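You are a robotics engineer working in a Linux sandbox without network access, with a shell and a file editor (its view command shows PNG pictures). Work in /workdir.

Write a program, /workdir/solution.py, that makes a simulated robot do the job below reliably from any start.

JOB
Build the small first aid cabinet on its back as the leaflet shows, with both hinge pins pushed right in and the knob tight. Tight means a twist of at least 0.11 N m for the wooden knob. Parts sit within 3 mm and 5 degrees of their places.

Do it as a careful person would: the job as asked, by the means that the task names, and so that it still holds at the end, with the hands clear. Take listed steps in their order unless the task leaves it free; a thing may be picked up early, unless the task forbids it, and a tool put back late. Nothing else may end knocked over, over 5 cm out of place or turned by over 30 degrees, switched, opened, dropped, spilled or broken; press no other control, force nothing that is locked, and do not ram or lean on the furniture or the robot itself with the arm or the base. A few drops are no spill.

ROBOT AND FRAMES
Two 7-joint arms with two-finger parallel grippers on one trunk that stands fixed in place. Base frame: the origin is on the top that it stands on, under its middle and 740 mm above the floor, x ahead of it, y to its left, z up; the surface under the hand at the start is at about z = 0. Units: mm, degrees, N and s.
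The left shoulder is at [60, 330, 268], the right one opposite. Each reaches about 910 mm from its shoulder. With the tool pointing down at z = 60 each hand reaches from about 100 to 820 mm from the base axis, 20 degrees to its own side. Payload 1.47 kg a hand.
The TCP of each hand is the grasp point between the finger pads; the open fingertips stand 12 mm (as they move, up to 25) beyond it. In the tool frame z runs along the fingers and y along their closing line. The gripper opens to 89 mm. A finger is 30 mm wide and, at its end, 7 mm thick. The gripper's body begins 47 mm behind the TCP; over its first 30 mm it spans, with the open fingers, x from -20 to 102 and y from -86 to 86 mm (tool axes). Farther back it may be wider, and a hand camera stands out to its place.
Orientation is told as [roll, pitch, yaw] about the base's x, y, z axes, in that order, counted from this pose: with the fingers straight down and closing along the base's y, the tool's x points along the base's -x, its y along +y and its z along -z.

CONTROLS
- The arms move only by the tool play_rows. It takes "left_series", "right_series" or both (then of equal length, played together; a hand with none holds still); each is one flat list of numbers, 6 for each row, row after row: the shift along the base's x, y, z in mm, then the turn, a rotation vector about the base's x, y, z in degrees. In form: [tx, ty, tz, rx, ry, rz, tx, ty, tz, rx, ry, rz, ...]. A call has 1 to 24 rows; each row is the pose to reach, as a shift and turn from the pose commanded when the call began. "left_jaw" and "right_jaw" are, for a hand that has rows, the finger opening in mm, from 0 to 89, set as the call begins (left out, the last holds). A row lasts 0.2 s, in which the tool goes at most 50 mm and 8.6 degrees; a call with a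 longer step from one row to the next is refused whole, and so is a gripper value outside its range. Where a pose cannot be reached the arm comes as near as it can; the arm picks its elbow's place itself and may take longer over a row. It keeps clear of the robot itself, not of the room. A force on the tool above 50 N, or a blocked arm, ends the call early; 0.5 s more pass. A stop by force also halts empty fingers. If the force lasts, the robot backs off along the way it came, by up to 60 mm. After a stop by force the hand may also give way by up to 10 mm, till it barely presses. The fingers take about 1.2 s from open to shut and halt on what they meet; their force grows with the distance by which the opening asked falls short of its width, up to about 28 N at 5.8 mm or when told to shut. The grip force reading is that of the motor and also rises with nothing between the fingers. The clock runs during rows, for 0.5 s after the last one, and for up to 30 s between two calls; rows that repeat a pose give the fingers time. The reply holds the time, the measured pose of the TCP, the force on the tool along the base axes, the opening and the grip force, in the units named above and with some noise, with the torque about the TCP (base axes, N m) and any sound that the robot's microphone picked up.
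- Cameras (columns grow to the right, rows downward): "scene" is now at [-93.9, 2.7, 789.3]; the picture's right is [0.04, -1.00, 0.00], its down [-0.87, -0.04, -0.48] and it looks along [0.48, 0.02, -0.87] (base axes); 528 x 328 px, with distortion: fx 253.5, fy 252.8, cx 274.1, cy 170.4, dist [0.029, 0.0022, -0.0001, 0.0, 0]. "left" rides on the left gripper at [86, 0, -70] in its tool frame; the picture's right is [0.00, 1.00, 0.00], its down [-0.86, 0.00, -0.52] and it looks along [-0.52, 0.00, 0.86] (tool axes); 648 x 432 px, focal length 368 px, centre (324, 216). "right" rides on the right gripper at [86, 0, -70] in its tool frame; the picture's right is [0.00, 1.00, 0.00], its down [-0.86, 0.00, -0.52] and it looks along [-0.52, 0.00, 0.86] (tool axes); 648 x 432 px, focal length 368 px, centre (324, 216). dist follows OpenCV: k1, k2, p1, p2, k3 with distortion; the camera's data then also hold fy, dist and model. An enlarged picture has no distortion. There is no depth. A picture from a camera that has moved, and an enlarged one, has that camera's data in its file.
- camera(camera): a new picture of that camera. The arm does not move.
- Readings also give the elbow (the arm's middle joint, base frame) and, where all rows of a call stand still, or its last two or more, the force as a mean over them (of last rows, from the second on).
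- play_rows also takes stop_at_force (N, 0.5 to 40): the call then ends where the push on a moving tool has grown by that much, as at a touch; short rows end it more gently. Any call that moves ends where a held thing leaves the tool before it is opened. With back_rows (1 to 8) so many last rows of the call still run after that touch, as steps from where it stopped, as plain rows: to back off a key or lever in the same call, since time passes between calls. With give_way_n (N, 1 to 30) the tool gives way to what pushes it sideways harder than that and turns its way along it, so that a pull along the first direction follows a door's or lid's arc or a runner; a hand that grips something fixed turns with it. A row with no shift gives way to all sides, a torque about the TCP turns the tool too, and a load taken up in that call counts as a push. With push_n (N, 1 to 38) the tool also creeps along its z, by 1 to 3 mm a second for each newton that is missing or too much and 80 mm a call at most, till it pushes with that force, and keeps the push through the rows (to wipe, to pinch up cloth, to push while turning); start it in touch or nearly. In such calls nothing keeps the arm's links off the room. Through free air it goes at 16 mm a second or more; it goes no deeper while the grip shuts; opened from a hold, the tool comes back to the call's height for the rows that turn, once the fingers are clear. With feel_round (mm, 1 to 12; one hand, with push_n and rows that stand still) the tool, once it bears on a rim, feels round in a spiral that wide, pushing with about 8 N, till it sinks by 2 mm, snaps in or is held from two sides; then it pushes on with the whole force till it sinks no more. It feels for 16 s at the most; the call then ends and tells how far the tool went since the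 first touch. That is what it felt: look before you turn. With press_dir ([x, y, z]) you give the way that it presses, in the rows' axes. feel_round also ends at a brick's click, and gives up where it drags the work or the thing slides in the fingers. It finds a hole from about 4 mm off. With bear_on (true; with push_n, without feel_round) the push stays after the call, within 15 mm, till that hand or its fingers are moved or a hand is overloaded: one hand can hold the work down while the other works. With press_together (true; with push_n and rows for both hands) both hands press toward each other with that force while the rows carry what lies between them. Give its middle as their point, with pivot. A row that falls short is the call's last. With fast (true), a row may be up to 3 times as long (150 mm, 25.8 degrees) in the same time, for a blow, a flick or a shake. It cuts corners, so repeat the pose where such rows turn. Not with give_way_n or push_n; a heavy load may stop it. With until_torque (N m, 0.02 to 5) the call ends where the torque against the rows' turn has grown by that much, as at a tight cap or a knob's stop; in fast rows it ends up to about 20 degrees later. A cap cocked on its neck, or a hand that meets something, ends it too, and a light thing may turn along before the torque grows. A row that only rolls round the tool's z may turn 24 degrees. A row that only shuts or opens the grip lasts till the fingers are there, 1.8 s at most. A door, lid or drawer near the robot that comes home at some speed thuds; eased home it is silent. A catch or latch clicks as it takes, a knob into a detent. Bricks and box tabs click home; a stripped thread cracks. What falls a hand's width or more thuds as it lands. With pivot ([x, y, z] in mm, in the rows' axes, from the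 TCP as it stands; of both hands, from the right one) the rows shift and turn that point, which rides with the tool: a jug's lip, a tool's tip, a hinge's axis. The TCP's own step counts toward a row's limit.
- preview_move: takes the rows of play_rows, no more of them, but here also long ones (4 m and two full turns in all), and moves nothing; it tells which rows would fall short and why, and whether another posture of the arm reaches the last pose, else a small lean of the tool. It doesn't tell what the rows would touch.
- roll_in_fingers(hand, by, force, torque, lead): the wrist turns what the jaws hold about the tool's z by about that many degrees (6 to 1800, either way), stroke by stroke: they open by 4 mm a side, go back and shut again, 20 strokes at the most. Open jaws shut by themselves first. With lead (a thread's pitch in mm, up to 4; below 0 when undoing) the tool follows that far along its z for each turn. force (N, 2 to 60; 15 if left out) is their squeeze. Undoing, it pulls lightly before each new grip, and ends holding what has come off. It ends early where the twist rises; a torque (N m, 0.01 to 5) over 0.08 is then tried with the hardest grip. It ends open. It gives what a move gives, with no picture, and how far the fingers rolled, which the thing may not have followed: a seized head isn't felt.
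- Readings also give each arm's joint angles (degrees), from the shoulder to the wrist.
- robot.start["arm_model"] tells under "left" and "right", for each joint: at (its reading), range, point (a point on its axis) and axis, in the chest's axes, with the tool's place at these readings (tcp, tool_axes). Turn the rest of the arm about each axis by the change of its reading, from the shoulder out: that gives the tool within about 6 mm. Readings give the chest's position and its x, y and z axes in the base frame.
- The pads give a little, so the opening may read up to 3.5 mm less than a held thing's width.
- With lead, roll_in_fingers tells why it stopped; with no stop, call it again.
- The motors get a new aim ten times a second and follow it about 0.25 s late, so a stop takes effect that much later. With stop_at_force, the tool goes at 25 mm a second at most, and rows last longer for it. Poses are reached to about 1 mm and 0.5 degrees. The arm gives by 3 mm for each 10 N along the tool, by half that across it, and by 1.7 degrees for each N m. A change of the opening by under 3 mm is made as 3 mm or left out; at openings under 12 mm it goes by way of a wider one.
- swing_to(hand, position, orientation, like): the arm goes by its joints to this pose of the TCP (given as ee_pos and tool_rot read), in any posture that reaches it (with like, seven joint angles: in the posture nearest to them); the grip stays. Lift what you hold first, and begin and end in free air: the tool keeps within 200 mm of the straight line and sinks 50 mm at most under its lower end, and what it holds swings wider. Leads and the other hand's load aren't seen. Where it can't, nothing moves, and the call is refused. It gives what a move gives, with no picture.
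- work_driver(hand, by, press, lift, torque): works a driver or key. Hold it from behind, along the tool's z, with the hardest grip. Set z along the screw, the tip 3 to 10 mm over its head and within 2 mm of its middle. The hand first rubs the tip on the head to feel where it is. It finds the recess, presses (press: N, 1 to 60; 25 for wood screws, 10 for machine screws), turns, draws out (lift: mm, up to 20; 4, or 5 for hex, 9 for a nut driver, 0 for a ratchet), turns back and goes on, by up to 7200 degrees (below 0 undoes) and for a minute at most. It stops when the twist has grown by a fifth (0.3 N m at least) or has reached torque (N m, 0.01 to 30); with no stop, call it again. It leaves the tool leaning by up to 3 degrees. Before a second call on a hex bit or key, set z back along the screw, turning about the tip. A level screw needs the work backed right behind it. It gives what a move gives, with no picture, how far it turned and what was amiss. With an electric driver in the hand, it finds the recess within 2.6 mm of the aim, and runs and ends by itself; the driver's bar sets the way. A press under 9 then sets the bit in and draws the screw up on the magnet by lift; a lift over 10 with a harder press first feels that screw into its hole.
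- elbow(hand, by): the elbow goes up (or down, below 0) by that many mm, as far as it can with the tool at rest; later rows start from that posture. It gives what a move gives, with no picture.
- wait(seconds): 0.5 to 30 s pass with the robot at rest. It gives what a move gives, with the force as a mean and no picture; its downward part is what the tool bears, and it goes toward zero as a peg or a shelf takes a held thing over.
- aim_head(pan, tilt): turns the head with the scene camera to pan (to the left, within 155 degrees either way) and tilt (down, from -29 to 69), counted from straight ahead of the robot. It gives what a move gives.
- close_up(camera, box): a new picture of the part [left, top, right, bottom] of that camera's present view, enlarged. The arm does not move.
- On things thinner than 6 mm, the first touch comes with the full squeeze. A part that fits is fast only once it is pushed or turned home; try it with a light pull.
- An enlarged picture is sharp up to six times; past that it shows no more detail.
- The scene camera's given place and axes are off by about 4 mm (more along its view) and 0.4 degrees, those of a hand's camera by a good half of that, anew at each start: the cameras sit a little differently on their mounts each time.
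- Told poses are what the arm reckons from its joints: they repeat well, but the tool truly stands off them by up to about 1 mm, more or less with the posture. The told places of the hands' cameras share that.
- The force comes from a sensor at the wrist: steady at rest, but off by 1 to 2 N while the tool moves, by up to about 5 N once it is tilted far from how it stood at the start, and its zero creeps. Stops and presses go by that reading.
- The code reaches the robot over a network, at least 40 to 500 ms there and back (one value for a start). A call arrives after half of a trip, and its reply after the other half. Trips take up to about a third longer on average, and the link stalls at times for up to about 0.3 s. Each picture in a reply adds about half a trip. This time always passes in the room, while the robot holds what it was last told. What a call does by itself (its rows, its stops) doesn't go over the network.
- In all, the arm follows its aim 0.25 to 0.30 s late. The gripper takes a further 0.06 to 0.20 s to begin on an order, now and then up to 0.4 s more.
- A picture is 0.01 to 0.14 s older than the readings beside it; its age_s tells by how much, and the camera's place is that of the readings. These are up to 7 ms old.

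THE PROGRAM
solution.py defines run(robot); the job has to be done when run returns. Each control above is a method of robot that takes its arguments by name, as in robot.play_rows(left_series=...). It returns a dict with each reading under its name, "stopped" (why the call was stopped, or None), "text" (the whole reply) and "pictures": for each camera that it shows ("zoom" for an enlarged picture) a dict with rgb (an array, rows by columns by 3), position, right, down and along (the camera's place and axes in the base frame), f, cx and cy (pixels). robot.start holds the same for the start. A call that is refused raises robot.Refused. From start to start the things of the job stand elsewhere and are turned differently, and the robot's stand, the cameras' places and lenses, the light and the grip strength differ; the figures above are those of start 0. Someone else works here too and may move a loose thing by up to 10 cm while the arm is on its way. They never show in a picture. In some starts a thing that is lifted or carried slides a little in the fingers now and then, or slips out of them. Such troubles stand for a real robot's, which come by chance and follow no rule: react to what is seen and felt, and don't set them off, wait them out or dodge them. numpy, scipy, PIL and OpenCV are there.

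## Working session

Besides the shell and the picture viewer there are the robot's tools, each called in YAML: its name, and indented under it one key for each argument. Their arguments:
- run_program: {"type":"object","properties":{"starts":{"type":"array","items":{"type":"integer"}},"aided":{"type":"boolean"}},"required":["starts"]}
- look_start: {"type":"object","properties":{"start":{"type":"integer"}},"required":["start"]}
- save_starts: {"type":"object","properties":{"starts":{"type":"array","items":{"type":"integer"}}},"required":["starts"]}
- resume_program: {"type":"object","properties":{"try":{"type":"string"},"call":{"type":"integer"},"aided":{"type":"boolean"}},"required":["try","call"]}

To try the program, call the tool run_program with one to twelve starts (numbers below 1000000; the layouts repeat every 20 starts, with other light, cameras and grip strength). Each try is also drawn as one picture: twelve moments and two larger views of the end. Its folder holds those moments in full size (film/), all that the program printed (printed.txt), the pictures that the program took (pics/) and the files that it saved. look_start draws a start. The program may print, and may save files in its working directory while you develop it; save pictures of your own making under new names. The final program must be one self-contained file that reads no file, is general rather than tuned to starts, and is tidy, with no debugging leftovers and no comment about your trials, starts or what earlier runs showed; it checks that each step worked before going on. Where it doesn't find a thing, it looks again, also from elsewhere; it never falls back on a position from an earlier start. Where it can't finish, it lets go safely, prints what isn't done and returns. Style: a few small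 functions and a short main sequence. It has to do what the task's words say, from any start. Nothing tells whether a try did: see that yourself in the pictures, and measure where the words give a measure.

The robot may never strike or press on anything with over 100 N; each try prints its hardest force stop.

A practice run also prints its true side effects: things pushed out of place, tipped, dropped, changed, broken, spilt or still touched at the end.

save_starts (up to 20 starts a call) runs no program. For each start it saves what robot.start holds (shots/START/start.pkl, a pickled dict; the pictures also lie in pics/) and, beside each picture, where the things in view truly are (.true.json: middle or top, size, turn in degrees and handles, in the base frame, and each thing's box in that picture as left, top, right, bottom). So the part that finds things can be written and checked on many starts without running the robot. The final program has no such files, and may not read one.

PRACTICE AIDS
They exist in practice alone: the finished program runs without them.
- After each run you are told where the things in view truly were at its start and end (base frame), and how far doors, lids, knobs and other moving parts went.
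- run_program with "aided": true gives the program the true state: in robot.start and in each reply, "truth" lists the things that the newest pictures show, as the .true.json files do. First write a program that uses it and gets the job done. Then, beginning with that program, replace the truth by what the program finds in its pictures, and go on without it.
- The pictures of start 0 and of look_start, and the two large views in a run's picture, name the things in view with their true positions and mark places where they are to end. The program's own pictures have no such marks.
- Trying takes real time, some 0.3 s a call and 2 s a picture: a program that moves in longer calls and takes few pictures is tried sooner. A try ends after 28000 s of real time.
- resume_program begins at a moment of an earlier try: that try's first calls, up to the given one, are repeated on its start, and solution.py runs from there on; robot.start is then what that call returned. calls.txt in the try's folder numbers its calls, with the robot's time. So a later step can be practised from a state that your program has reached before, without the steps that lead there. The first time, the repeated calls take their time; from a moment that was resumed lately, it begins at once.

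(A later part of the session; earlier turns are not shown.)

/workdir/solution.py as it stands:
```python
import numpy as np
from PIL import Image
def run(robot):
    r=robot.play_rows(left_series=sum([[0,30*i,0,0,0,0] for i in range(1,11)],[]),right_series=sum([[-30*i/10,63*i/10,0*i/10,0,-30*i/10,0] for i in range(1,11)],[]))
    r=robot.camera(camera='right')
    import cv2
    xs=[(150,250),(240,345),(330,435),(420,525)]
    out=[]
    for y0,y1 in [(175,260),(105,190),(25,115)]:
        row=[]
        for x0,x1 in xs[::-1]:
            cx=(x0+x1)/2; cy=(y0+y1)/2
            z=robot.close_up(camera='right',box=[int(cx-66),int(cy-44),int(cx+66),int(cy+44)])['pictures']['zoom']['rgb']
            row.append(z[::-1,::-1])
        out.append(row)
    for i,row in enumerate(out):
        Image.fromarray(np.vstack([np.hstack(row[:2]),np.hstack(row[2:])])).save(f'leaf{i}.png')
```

View /workdir/runs/004_start0/leaf0.png

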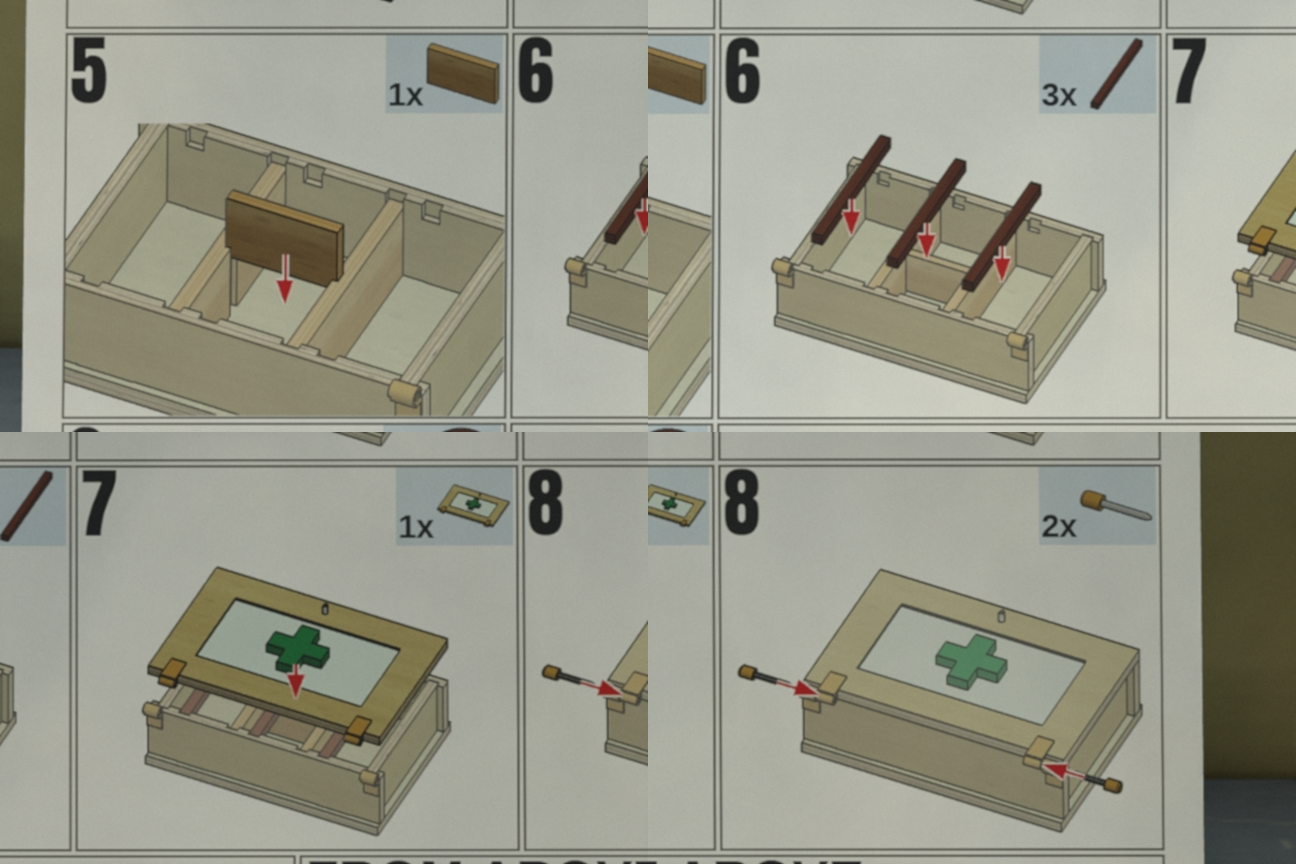

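View /workdir/runs/004_start0/leaf1.png

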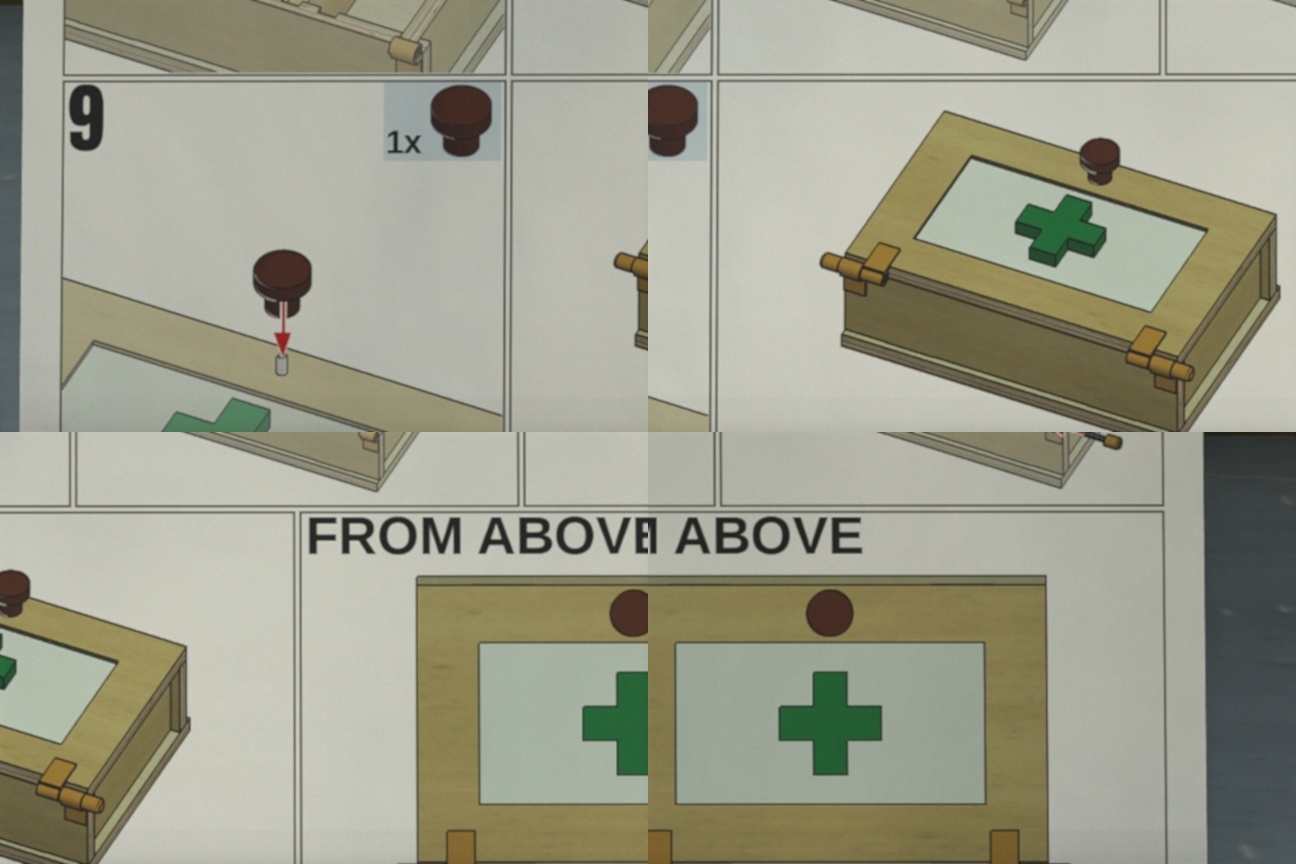

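View /workdir/runs/004_start0/leaf2.png

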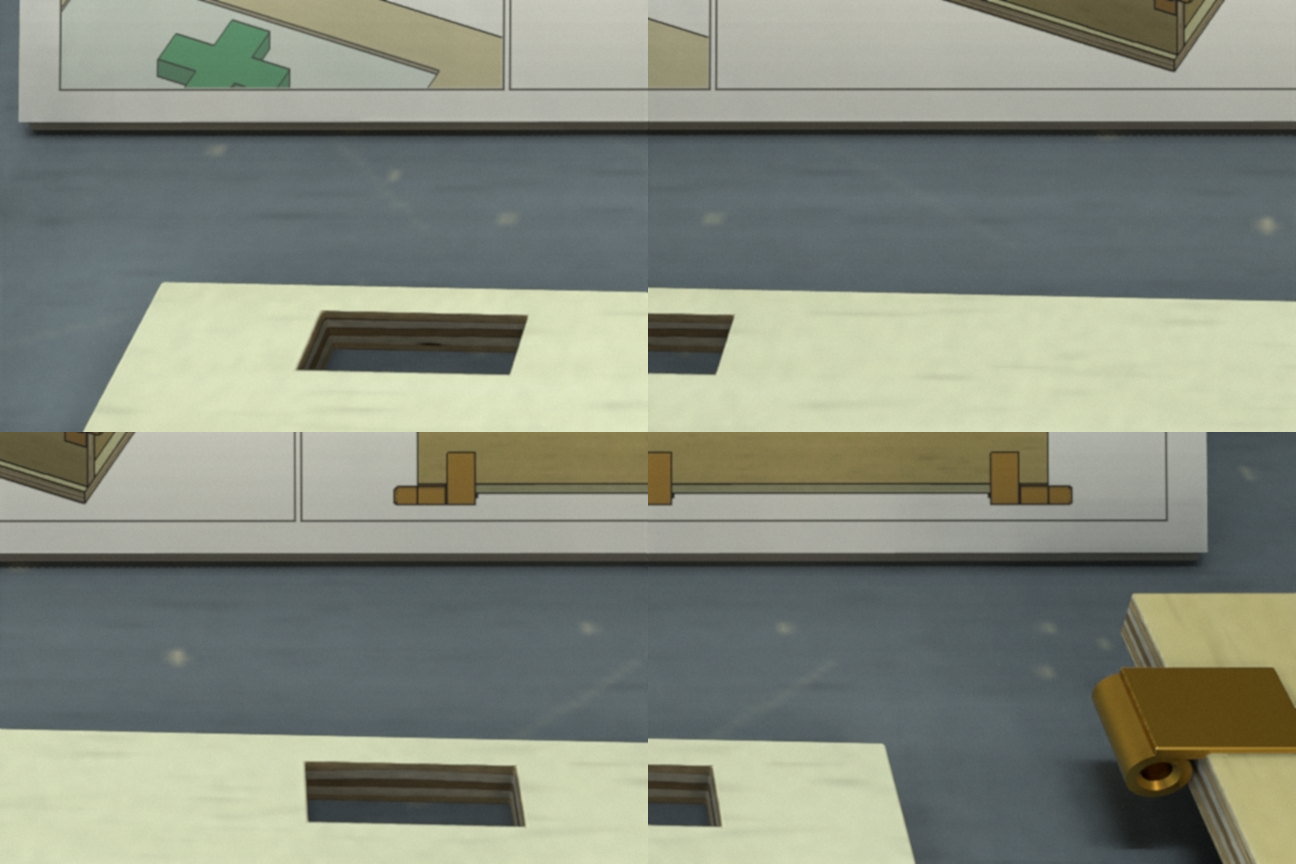

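```bash
mkdir -p /workdir/dev; cd /workdir; cat > dev/lib0.py <<'E'
import numpy as np, cv2, pickle
from scipy.spatial.transform import Rotation as Rot
from PIL import Image
D=np.diag([-1.,1,-1])
def rpy(r,p,y): return Rot.from_euler('xyz',[r,p,y],degrees=True)
class B:
    def __init__(s,robot):
        s.r=robot; s.last=robot.start
    def pose(s,h): return np.array(s.last[h+'_ee_pos']), rpy(*s.last[h+'_tool_rot'])
    def go(s,h,p,R=None,step=45,astep=8,**kw):
        p0,R0=s.pose(h)
        if R is None: R=R0
        d=np.array(p,float)-p0; w=(R*R0.inv()).as_rotvec(degrees=True)
        n=int(max(1,np.ceil(np.linalg.norm(d)/step),np.ceil(np.linalg.norm(w)/astep)))
        done=0
        while done<n:
            m=min(24,n-done)
            rows=[list(d*i/n)+list(w*i/n) for i in range(1,m+1)]
            s.last=s.r.play_rows(**{h+'_series':[float(x) for r in rows for x in r]},**kw)
            done+=m
            if s.last['stopped']: print('stopped',s.last['stopped']); break
        e=np.linalg.norm(s.pose(h)[0]-p)
        if e>3: print('short',h,p,e,s.last['text'][:400])
        return s.last
    def lookpose(s,target,dist,yaw,tilt):
        "tool pose so that the camera looks at target; tilt=0 straight down, >0 looks forward (along yaw)"
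        R=rpy(0,0,yaw)*rpy(0,31.27-tilt,0)
        M=R.as_matrix()@D
        along=M@np.array([-0.5191,0,0.8547])
        cam=np.array(target)-dist*along
        return cam-M@np.array([86,0,-70]),R
    def look(s,h,target,dist,yaw,tilt):
        p,R=s.lookpose(target,dist,yaw,tilt)
        s.go(h,p,R)
        return s.r.camera(camera=h)['pictures'][h]
    def zoom(s,h,box): return s.r.close_up(camera=h,box=[int(b) for b in box])['pictures']['zoom']
E
cat dev/lib0.py > solution.py; cat >> solution.py <<'E'
def run(robot):
    b=B(robot); P={}
    b.go('left',[390,500,300])
    b.go('right',[357,0,304.5],rpy(0,-30,0))
    xs=[(150,250),(240,345),(330,435),(420,525)]
    row=[]
    for x0,x1 in xs[::-1]:
        cx=(x0+x1)/2; cy=303
        row.append(b.zoom('right',[cx-66,cy-44,cx+66,cy+44])['rgb'][::-1,::-1])
    Image.fromarray(np.vstack([np.hstack(row[:2]),np.hstack(row[2:])])).save(f'leaf0.png')
    b.go('right',[330,0,330],rpy(0,-15,0))
    row=[]
    robot.camera(camera='right')
    P['panel']=b.look('right',[387,39,12],330,0,10)
    P['door']=b.look('right',[360,-238,30],330,0,10)
    P['pins']=b.look('right',[290,-400,13],280,0,10)
    P['pinsz']=b.zoom('right',[200,20,450,187])
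    P['pinsz2']=b.zoom('right',[200,180,450,347])
    P['pins_b']=b.look('right',[290,-400,13],250,70,35)
    P['pins_bz']=b.zoom('right',[324,110,574,277])
    P['pins_bz2']=b.zoom('right',[100,110,350,277])
    b.go('right',[400,-350,300],rpy(0,0,0))
    P['stand']=b.look('left',[352,336,70],330,11,10)
    P['stand_b']=b.look('left',[352,300,50],330,-70,40)
    b.go('left',[400,350,330],rpy(0,0,0))
    P['stand_c']=b.look('left',[352,300,50],330,80,45)
    pickle.dump(P,open('P.pkl','wb'))
    for k,v in P.items(): Image.fromarray(v['rgb']).save(k+'.png')
E
```

```text
(no output)
```

run_program:
  starts: [0]
  aided: true

```text
start 0: the program ran to its end; ended at 26 s after 28 calls; force stops 0; side effects: none; picture: runs/005_start0/film.png
truly, at the start (base frame, mm): cabinet back panel middle [387.0, 39.0, 6.0], turned -91.0 degrees; hinge side middle [363.0, 278.0, 47.0], turned -169.0 degrees; plain side middle [372.0, 228.0, 41.0], turned -169.0 degrees; end board middle [331.0, 444.0, 46.0], turned -79.0 degrees; grooved shelf middle [348.0, 358.0, 42.0], turned -79.0 degrees; end board middle [339.0, 401.0, 46.0], turned -79.0 degrees; grooved shelf middle [356.0, 314.0, 42.0], turned -79.0 degrees; divider middle [341.0, -396.0, 30.0], turned 6.0 degrees; guard rail middle [178.0, 117.0, 6.0], turned -2.0 degrees; guard rail middle [135.0, -24.0, 6.0], turned -3.0 degrees; guard rail middle [265.0, 73.0, 6.0], turned -1.0 degrees; glazed cabinet door middle [360.0, -238.0, 30.0], turned 180.0 degrees; hinge pin middle [202.0, -409.0, 13.0], turned -84.0 degrees; hinge pin middle [247.0, -405.0, 13.0], turned -84.0 degrees; wooden knob middle [587.0, -291.0, 15.0], turned -122.0 degrees; board stand middle [352.0, 336.0, 15.0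], turned -79.0 degrees
truly, at the end (base frame, mm): cabinet back panel middle [387.0, 39.0, 6.0], turned -91.0 degrees; hinge side middle [363.0, 278.0, 47.0], turned -169.0 degrees; plain side middle [372.0, 228.0, 41.0], turned -169.0 degrees; end board middle [331.0, 444.0, 46.0], turned -79.0 degrees; grooved shelf middle [348.0, 358.0, 42.0], turned -79.0 degrees; end board middle [339.0, 401.0, 46.0], turned -79.0 degrees; grooved shelf middle [356.0, 314.0, 42.0], turned -79.0 degrees; divider middle [341.0, -396.0, 30.0], turned 6.0 degrees; guard rail middle [178.0, 117.0, 6.0], turned -2.0 degrees; guard rail middle [135.0, -24.0, 6.0], turned -3.0 degrees; guard rail middle [265.0, 73.0, 6.0], turned -1.0 degrees; glazed cabinet door middle [360.0, -238.0, 30.0], turned 180.0 degrees; hinge pin middle [202.0, -409.0, 13.0], turned -84.0 degrees; hinge pin middle [247.0, -405.0, 13.0], turned -84.0 degrees; wooden knob middle [587.0, -291.0, 15.0], turned -122.0 degrees; board stand middle [352.0, 336.0, 15.0], turned -79.0 degrees
short right [ 271.86300683 -449.83097921  153.522878  ] 24.826018368597595 t: 13.8
left_ee_pos: [389.3, 500.1, 300.0]
left_tool_rot: [0.0, -0.1, 0.0]
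left_contact_force: [-0.2, 0.2, 0.2]
left_ft_torque: [-0.02, -0.02, 0.0]
left_grip_width: 88.8
left_finger_force: 0.1
left_joint angles: [55.8, -53.5, -55.3, 122.5, -41.5, 93.7, -168.2]
left_elbow: [-27.0, 533.8, 466.0]
right_ee_pos: [280.9, -430.9, 166.8]
right_tool_rot: [3.5, 4.5, 46.3]
right_contact_force: [0.1, 0.3, 0.1
short left [312.15483034 409.47370393 246.64714341] 12.060837371220703 t: 20.6
left_ee_pos: [316.6, 400.6, 253.5]
left_tool_rot: [-2.4, -6.0, -60.6]
left_contact_force: [0.0, -0.1, 0.1]
left_ft_torque: [0.03, 0.0, 0.0]
left_grip_width: 88.8
left_finger_force: 0.1
left_joint angles: [103.5, -116.0, -31.0, 137.1, -56.5, 141.6, -175.4]
left_elbow: [152.0, 599.0, 180.1]
left hand out of reach, approached as far as the arm can: row 10 (row 10: joint 2, 7 at its end (1 is
```

View /workdir/runs/005_start0/leaf0.png

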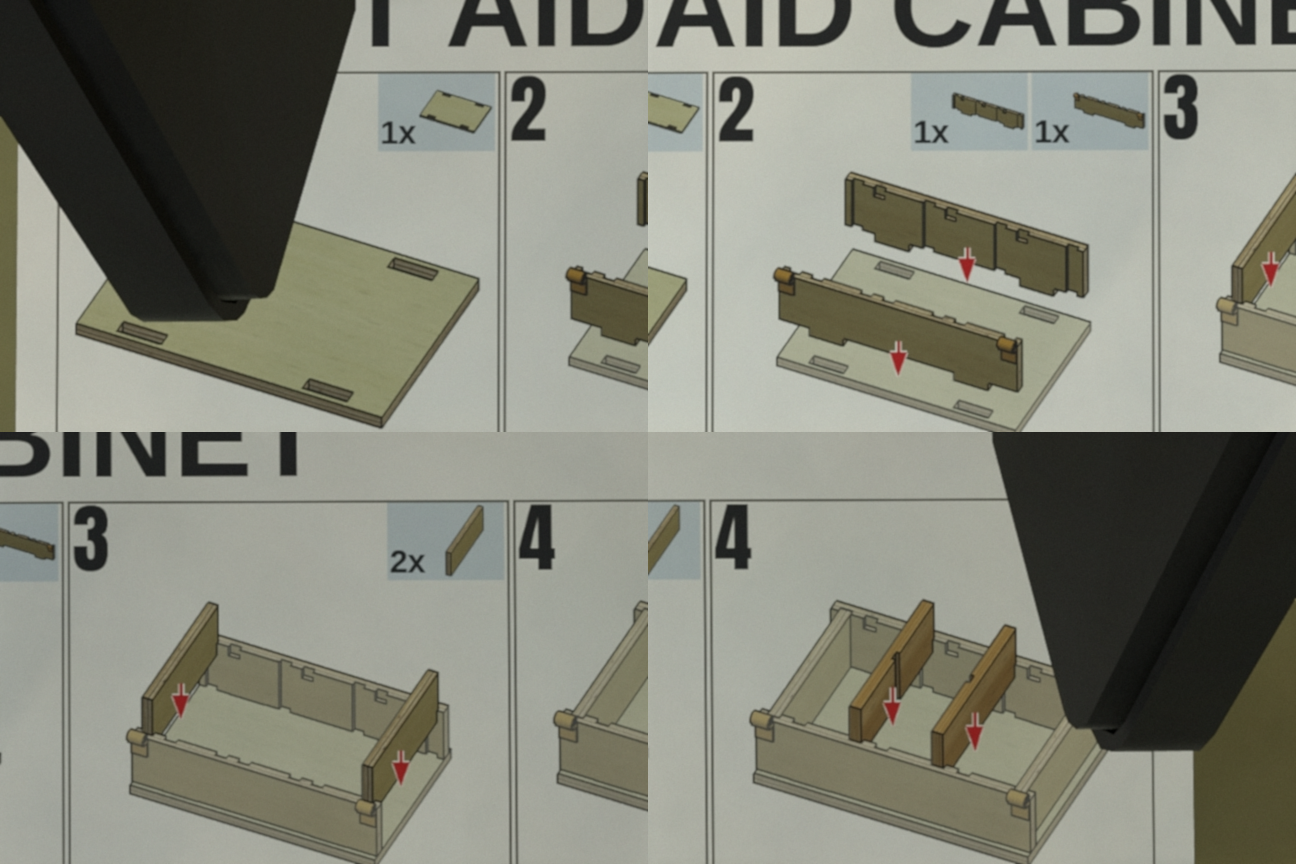

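```bash
cd /workdir; cat > dev/mont.py <<'E'
import sys,numpy as np
from PIL import Image
out=sys.argv[1]; n=int(sys.argv[2]); fs=sys.argv[3:]
ims=[Image.open(f).convert('RGB') for f in fs]
w=max(i.width for i in ims); h=max(i.height for i in ims)
M=Image.new('RGB',(w*n,h*((len(ims)+n-1)//n)))
for k,i in enumerate(ims): M.paste(i,(w*(k%n),h*(k//n)))
M.save(out)
E
cd runs/005_start0; python3 ../../dev/mont.py ../../pics/a.png 2 panel.png door.png stand.png stand_b.png stand_c.png pins.png;  python3 ../../dev/mont.py ../../pics/b.png 2 pinsz.png pinsz2.png pins_b.png pins_bz.png; cat printed.txt | tail -30
```

```text
short right [ 271.86300683 -449.83097921  153.522878  ] 24.826018368597595 t: 13.8
left_ee_pos: [389.3, 500.1, 300.0]
left_tool_rot: [0.0, -0.1, 0.0]
left_contact_force: [-0.2, 0.2, 0.2]
left_ft_torque: [-0.02, -0.02, 0.0]
left_grip_width: 88.8
left_finger_force: 0.1
left_joint angles: [55.8, -53.5, -55.3, 122.5, -41.5, 93.7, -168.2]
left_elbow: [-27.0, 533.8, 466.0]
right_ee_pos: [280.9, -430.9, 166.8]
right_tool_rot: [3.5, 4.5, 46.3]
right_contact_force: [0.1, 0.3, 0.1
short left [312.15483034 409.47370393 246.64714341] 12.060837371220703 t: 20.6
left_ee_pos: [316.6, 400.6, 253.5]
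left_tool_rot: [-2.4, -6.0, -60.6]
left_contact_force: [0.0, -0.1, 0.1]
left_ft_torque: [0.03, 0.0, 0.0]
left_grip_width: 88.8
left_finger_force: 0.1
left_joint angles: [103.5, -116.0, -31.0, 137.1, -56.5, 141.6, -175.4]
left_elbow: [152.0, 599.0, 180.1]
left hand out of reach, approached as far as the arm can: row 10 (row 10: joint 2, 7 at its end (1 is 
```

View /workdir/pics/a.png

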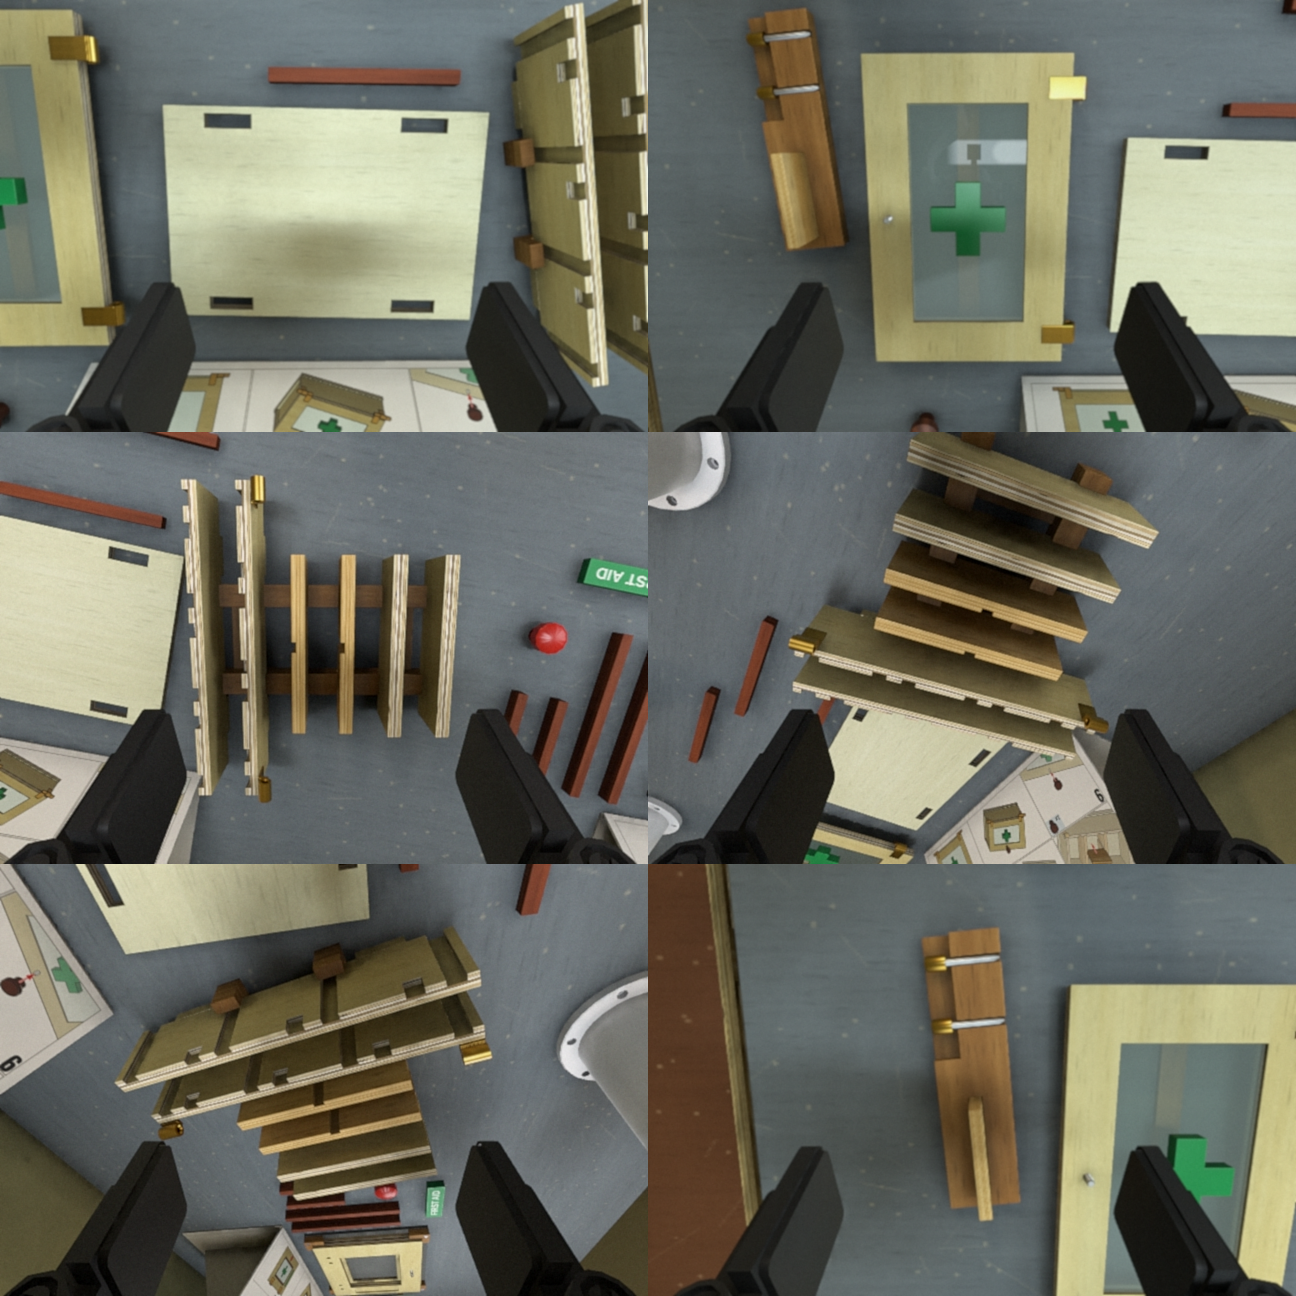

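View /workdir/pics/b.png

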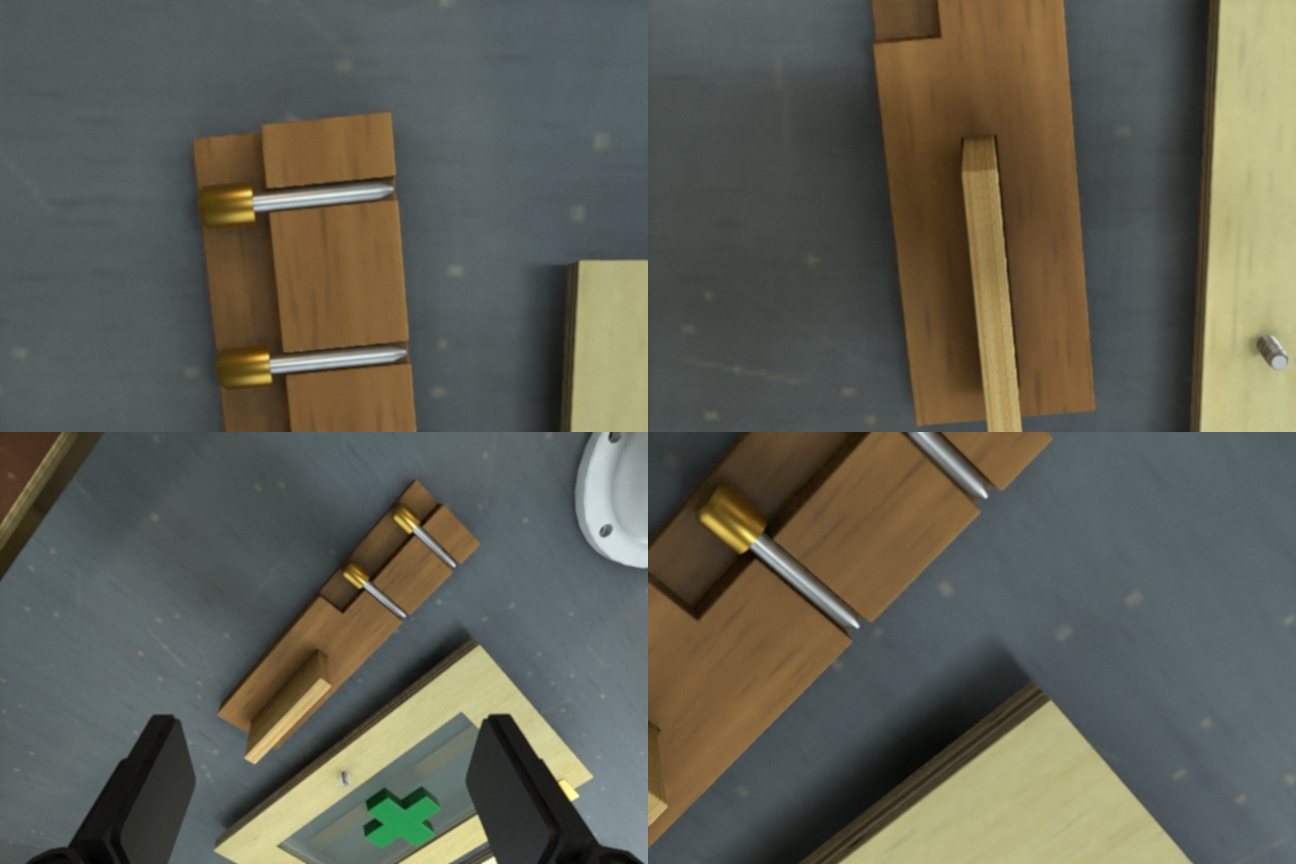

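```bash
cd /workdir; cat >> dev/lib0.py <<'E'
    def goyaw(s,h,p,yaw,R=None,**kw):
        "move with the yaw unwrapped"
        p0,R0=s.pose(h)
        y0=R0.as_euler('ZYX',degrees=True)[0]
        y0=(y0+45)%360-45 if h=='left' else (y0-45)%360-315
        if R is None: R=rpy(0,0,yaw)
        T0=rpy(0,0,-y0)*R0; T1=rpy(0,0,-yaw)*R
        n=int(np.ceil(abs(yaw-y0)/120))
        for i in range(1,n+1):
            f=i/n
            s.go(h,p0+(np.array(p)-p0)*f,rpy(0,0,y0+(yaw-y0)*f)*Rot.from_rotvec((T1*T0.inv()).as_rotvec()*f)*T0,**kw)
        if n==0: s.go(h,p,R,**kw)
    def look(s,h,target,dist,yaw,tilt):
        p,R=s.lookpose(target,dist,yaw,tilt)
        s.goyaw(h,p,yaw,R)
        return s.shot(h)
    def shot(s,h):
        r=s.r.camera(camera=h); pic=dict(r['pictures'][h]); pic['hand']=h; pic['ee']=r[h+'_ee_pos']; pic['rot']=r[h+'_tool_rot']; pic['q']=r[h+'_joint angles']; s.cur=pic
        return pic
    def zoomat(s,h,P,k):
        c=s.cur; d=np.array(P)-c['position']; z=d@c['along']
        u=c['cx']+c['f']*(d@c['right'])/z; v=c['cy']+c['f']*(d@c['down'])/z
        w,hh=324/k,216/k
        u=np.clip(u,w,648-w); v=np.clip(v,hh,432-hh)
        pic=dict(s.zoom(h,[u-w,v-hh,u+w,v+hh])); pic['hand']=h
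        return pic
    def jaw(s,h,w,n=1):
        s.last=s.r.play_rows(**{h+'_series':[0.]*6*n,h+'_jaw':w}); return s.last
E
cat dev/lib0.py > solution.py; cat >> solution.py <<'E'
def run(robot):
    b=B(robot); P={}
    b.go('left',[390,450,300])
    C=[387,39,12]
    for i,(d,yaw,t) in enumerate([(330,0,10),(300,-90,10),(300,-180,15),(330,-230,25),(260,-130,35),(400,-45,0)]):
        P[f'cr{i}']=b.look('right',C,d,yaw,t); print(i,b.last['right_joint angles'])
    P['door0']=b.look('right',[360,-238,30],300,-90,5)
    for i,q in enumerate([[480,-145,30],[240,-145,30],[360,-238,40],[360,-310,40]]): P[f'door0z{i}']=b.zoomat('right',q,4)
    P['door1']=b.look('right',[440,-200,30],260,-180,55)
    for i,q in enumerate([[480,-145,30],[360,-238,40],[360,-310,40]]): P[f'door1z{i}']=b.zoomat('right',q,5)
    P['knob']=b.look('right',[587,-291,15],200,-30,55)
    P['knobz']=b.zoomat('right',[587,-291,15],5)
    b.goyaw('right',[400,-350,300],-90)
    for i,(d,yaw,t) in enumerate([(330,0,10),(300,90,10),(300,180,15),(330,260,25),(260,130,35),(400,45,0)]):
        P[f'cl{i}']=b.look('left',C,d,yaw,t); print(i,b.last['left_joint angles'])
    P['stand0']=b.look('left',[367,253,79],250,101,0)
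    u=np.array([np.cos(np.radians(11)),np.sin(np.radians(11)),0])
    for i,t in enumerate([-105,-35,35,105]): P[f'stand0z{i}']=b.zoomat('left',np.array([367,253,79])+u*t,4)
    P['stand1']=b.look('left',[344,380,79],250,101,0)
    P['stand1z']=b.zoomat('left',[352,336,71],2)
    P['stand1z2']=b.zoomat('left',[335,422,79],2)
    b.goyaw('left',[363,271,150],191,left_jaw=36)
    P['pre']=b.shot('left')
    pickle.dump(P,open('P.pkl','wb'))
    for k,v in P.items(): Image.fromarray(v['rgb']).save(k+'.png')
E
```

```text
(no output)
```

run_program:
  starts: [0]
  aided: true

```text
start 0: the program crashed; ended at 3 s after 3 calls; force stops 0; side effects: none; picture: runs/006_start0/film.png
truly, at the start (base frame, mm): cabinet back panel middle [387.0, 39.0, 6.0], turned -91.0 degrees; hinge side middle [363.0, 278.0, 47.0], turned -169.0 degrees; plain side middle [372.0, 228.0, 41.0], turned -169.0 degrees; end board middle [331.0, 444.0, 46.0], turned -79.0 degrees; grooved shelf middle [348.0, 358.0, 42.0], turned -79.0 degrees; end board middle [339.0, 401.0, 46.0], turned -79.0 degrees; grooved shelf middle [356.0, 314.0, 42.0], turned -79.0 degrees; divider middle [341.0, -396.0, 30.0], turned 6.0 degrees; guard rail middle [178.0, 117.0, 6.0], turned -2.0 degrees; guard rail middle [135.0, -24.0, 6.0], turned -3.0 degrees; guard rail middle [265.0, 73.0, 6.0], turned -1.0 degrees; glazed cabinet door middle [360.0, -238.0, 30.0], turned 180.0 degrees; hinge pin middle [202.0, -409.0, 13.0], turned -84.0 degrees; hinge pin middle [247.0, -405.0, 13.0], turned -84.0 degrees; wooden knob middle [587.0, -291.0, 15.0], turned -122.0 degrees; board stand middle [352.0, 336.0, 15.0], turned -79.0 degrees
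truly, at the end (base frame, mm): cabinet back panel middle [387.0, 39.0, 6.0], turned -91.0 degrees; hinge side middle [363.0, 278.0, 47.0], turned -169.0 degrees; plain side middle [372.0, 228.0, 41.0], turned -169.0 degrees; end board middle [331.0, 444.0, 46.0], turned -79.0 degrees; grooved shelf middle [348.0, 358.0, 42.0], turned -79.0 degrees; end board middle [339.0, 401.0, 46.0], turned -79.0 degrees; grooved shelf middle [356.0, 314.0, 42.0], turned -79.0 degrees; divider middle [341.0, -396.0, 30.0], turned 6.0 degrees; guard rail middle [178.0, 117.0, 6.0], turned -2.0 degrees; guard rail middle [135.0, -24.0, 6.0], turned -3.0 degrees; guard rail middle [265.0, 73.0, 6.0], turned -1.0 degrees; glazed cabinet door middle [360.0, -238.0, 30.0], turned 180.0 degrees; hinge pin middle [247.0, -405.0, 13.0], turned -84.0 degrees; wooden knob middle [587.0, -291.0, 15.0], turned -122.0 degrees; leaflet middle [629.0, 20.0, 133.0], turned -90.0 degrees; board stand middle [352.0, 336.0, 15.0], turned -79.0 degrees
Traceback (most recent call last):
  File "solution.py", line 70, in run
    P[f'cr{i}']=b.look('right',C,d,yaw,t); print(i,b.last['right_joint angles'])
                ~~~~~~^^^^^^^^^^^^^^^^^^^
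  File "solution.py", line 52, in look
    return s.shot(h)
           ~~~~~~^^^
  File "solution.py", line 54, in shot
    r=s.r.camera(camera=h); pic=dict(r['pictures'][h]); pic['hand']=h; pic['ee']=r[h+'_ee_pos']; pic['rot']=r[h+'_tool_rot']; pic['q']=r[h+'_joint angles']; s.cur=pic
                                                                                 ~^^^^^^^^^^^^^
KeyError: 'right_ee_pos'
```

```bash
cd /workdir; sed -i "s/pic\['hand'\]=h; pic\['ee'\]=r/pic['hand']=h; r=s.last; pic['ee']=r/" dev/lib0.py solution.py
```

```text
(no output)
```

run_program:
  starts: [0]
  aided: true

```text
start 0: the program ran to its end; ended at 63 s after 54 calls; force stops 0; side effects: none; picture: runs/007_start0/film.png
truly, at the start (base frame, mm): cabinet back panel middle [387.0, 39.0, 6.0], turned -91.0 degrees; hinge side middle [363.0, 278.0, 47.0], turned -169.0 degrees; plain side middle [372.0, 228.0, 41.0], turned -169.0 degrees; end board middle [331.0, 444.0, 46.0], turned -79.0 degrees; grooved shelf middle [348.0, 358.0, 42.0], turned -79.0 degrees; end board middle [339.0, 401.0, 46.0], turned -79.0 degrees; grooved shelf middle [356.0, 314.0, 42.0], turned -79.0 degrees; divider middle [341.0, -396.0, 30.0], turned 6.0 degrees; guard rail middle [178.0, 117.0, 6.0], turned -2.0 degrees; guard rail middle [135.0, -24.0, 6.0], turned -3.0 degrees; guard rail middle [265.0, 73.0, 6.0], turned -1.0 degrees; glazed cabinet door middle [360.0, -238.0, 30.0], turned 180.0 degrees; hinge pin middle [202.0, -409.0, 13.0], turned -84.0 degrees; hinge pin middle [247.0, -405.0, 13.0], turned -84.0 degrees; wooden knob middle [587.0, -291.0, 15.0], turned -122.0 degrees; board stand middle [352.0, 336.0, 15.0], turned -79.0 degrees
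truly, at the end (base frame, mm): cabinet back panel middle [387.0, 39.0, 6.0], turned -91.0 degrees; hinge side middle [363.0, 278.0, 47.0], turned -169.0 degrees; plain side middle [372.0, 228.0, 41.0], turned -169.0 degrees; end board middle [331.0, 444.0, 46.0], turned -79.0 degrees; grooved shelf middle [348.0, 358.0, 42.0], turned -79.0 degrees; end board middle [339.0, 401.0, 46.0], turned -79.0 degrees; grooved shelf middle [356.0, 314.0, 42.0], turned -79.0 degrees; divider middle [341.0, -396.0, 30.0], turned 6.0 degrees; guard rail middle [178.0, 117.0, 6.0], turned -2.0 degrees; guard rail middle [135.0, -24.0, 6.0], turned -3.0 degrees; guard rail middle [265.0, 73.0, 6.0], turned -1.0 degrees; glazed cabinet door middle [360.0, -238.0, 30.0], turned 180.0 degrees; hinge pin middle [202.0, -409.0, 13.0], turned -84.0 degrees; hinge pin middle [247.0, -405.0, 13.0], turned -84.0 degrees; wooden knob middle [587.0, -291.0, 15.0], turned -122.0 degrees; board stand middle [352.0, 336.0, 15.0], turned -79.0 degrees
0 [38.6, 16.5, 3.9, 93.0, 12.9, 86.5, -140.1]
1 [39.2, -4.2, 4.1, 129.8, 23.7, 41.5, -62.8]
2 [33.6, 0.5, 18.0, 122.8, -17.2, 47.6, 62.5]
3 [30.1, 3.7, 14.2, 112.1, -7.8, 64.8, 97.4]
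4 [30.5, 23.1, 21.4, 98.9, -9.5, 63.4, 4.9]
5 [4.2, 7.6, 27.9, 99.4, 26.9, 82.5, -108.8]
short right [ 546.0842904  -200.          149.64668725] 5.638052990278642 t: 24.5
left_ee_pos: [390.4, 449.1, 300.0]
left_tool_rot: [0.0, -0.1, 0.0]
left_contact_force: [-0.1, 0.1, 0.3]
left_ft_torque: [0.0, -0.02, -0.01]
left_grip_width: 88.8
left_finger_force: 0.0
left_joint angles: [53.6, -49.1, -50.6, 126.5, -35.8, 89.7, -164.8]
left_elbow: [-25.9, 515.1, 484.9]
right_ee_pos: [547.8, -197.5, 154.4]
right_tool_rot: [0.2, -21.7, 179.9]
right_contact_force: [-3.6, 1.6,
short right [ 542.74670221 -230.01641189  127.31723686] 5.418034575781184 t: 27.7
left_ee_pos: [390.4, 449.1, 299.9]
left_tool_rot: [0.0, -0.1, 0.0]
left_contact_force: [0.0, -0.2, 0.3]
left_ft_torque: [0.04, 0.0, -0.01]
left_grip_width: 88.8
left_finger_force: 0.0
left_joint angles: [53.6, -49.1, -50.6, 126.5, -35.8, 89.7, -164.8]
left_elbow: [-25.9, 515.1, 484.9]
right_ee_pos: [540.6, -232.1, 122.8]
right_tool_rot: [-0.1, -24.9, -105.1]
right_contact_force: [-0.1, 1.9
0 [82.7, 10.4, -51.5, 105.2, 18.8, 87.5, -153.9]
1 [76.4, -16.9, -39.9, 138.6, 9.2, 42.4, -59.4]
2 [49.1, -10.4, -4.1, 134.9, -17.7, 45.1, 56.3]
3 [43.7, -9.5, -6.4, 126.1, -6.7, 66.4, 120.4]
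4 [44.8, 11.8, -2.2, 113.0, 0.0, 59.0, -7.3]
5 [31.2, 0.0, -9.7, 106.7, 28.6, 87.3, -118.5]
```

```bash
cd /workdir/runs/007_start0; python3 ../../dev/mont.py ../../pics/a.png 2 stand0z0.png stand0z1.png stand0z2.png stand0z3.png stand1z.png stand1z2.png;  python3 ../../dev/mont.py ../../pics/b.png 2 door0.png door0z0.png door1z0.png door1z2.png knobz.png pre.png
```

```text
(no output)
```

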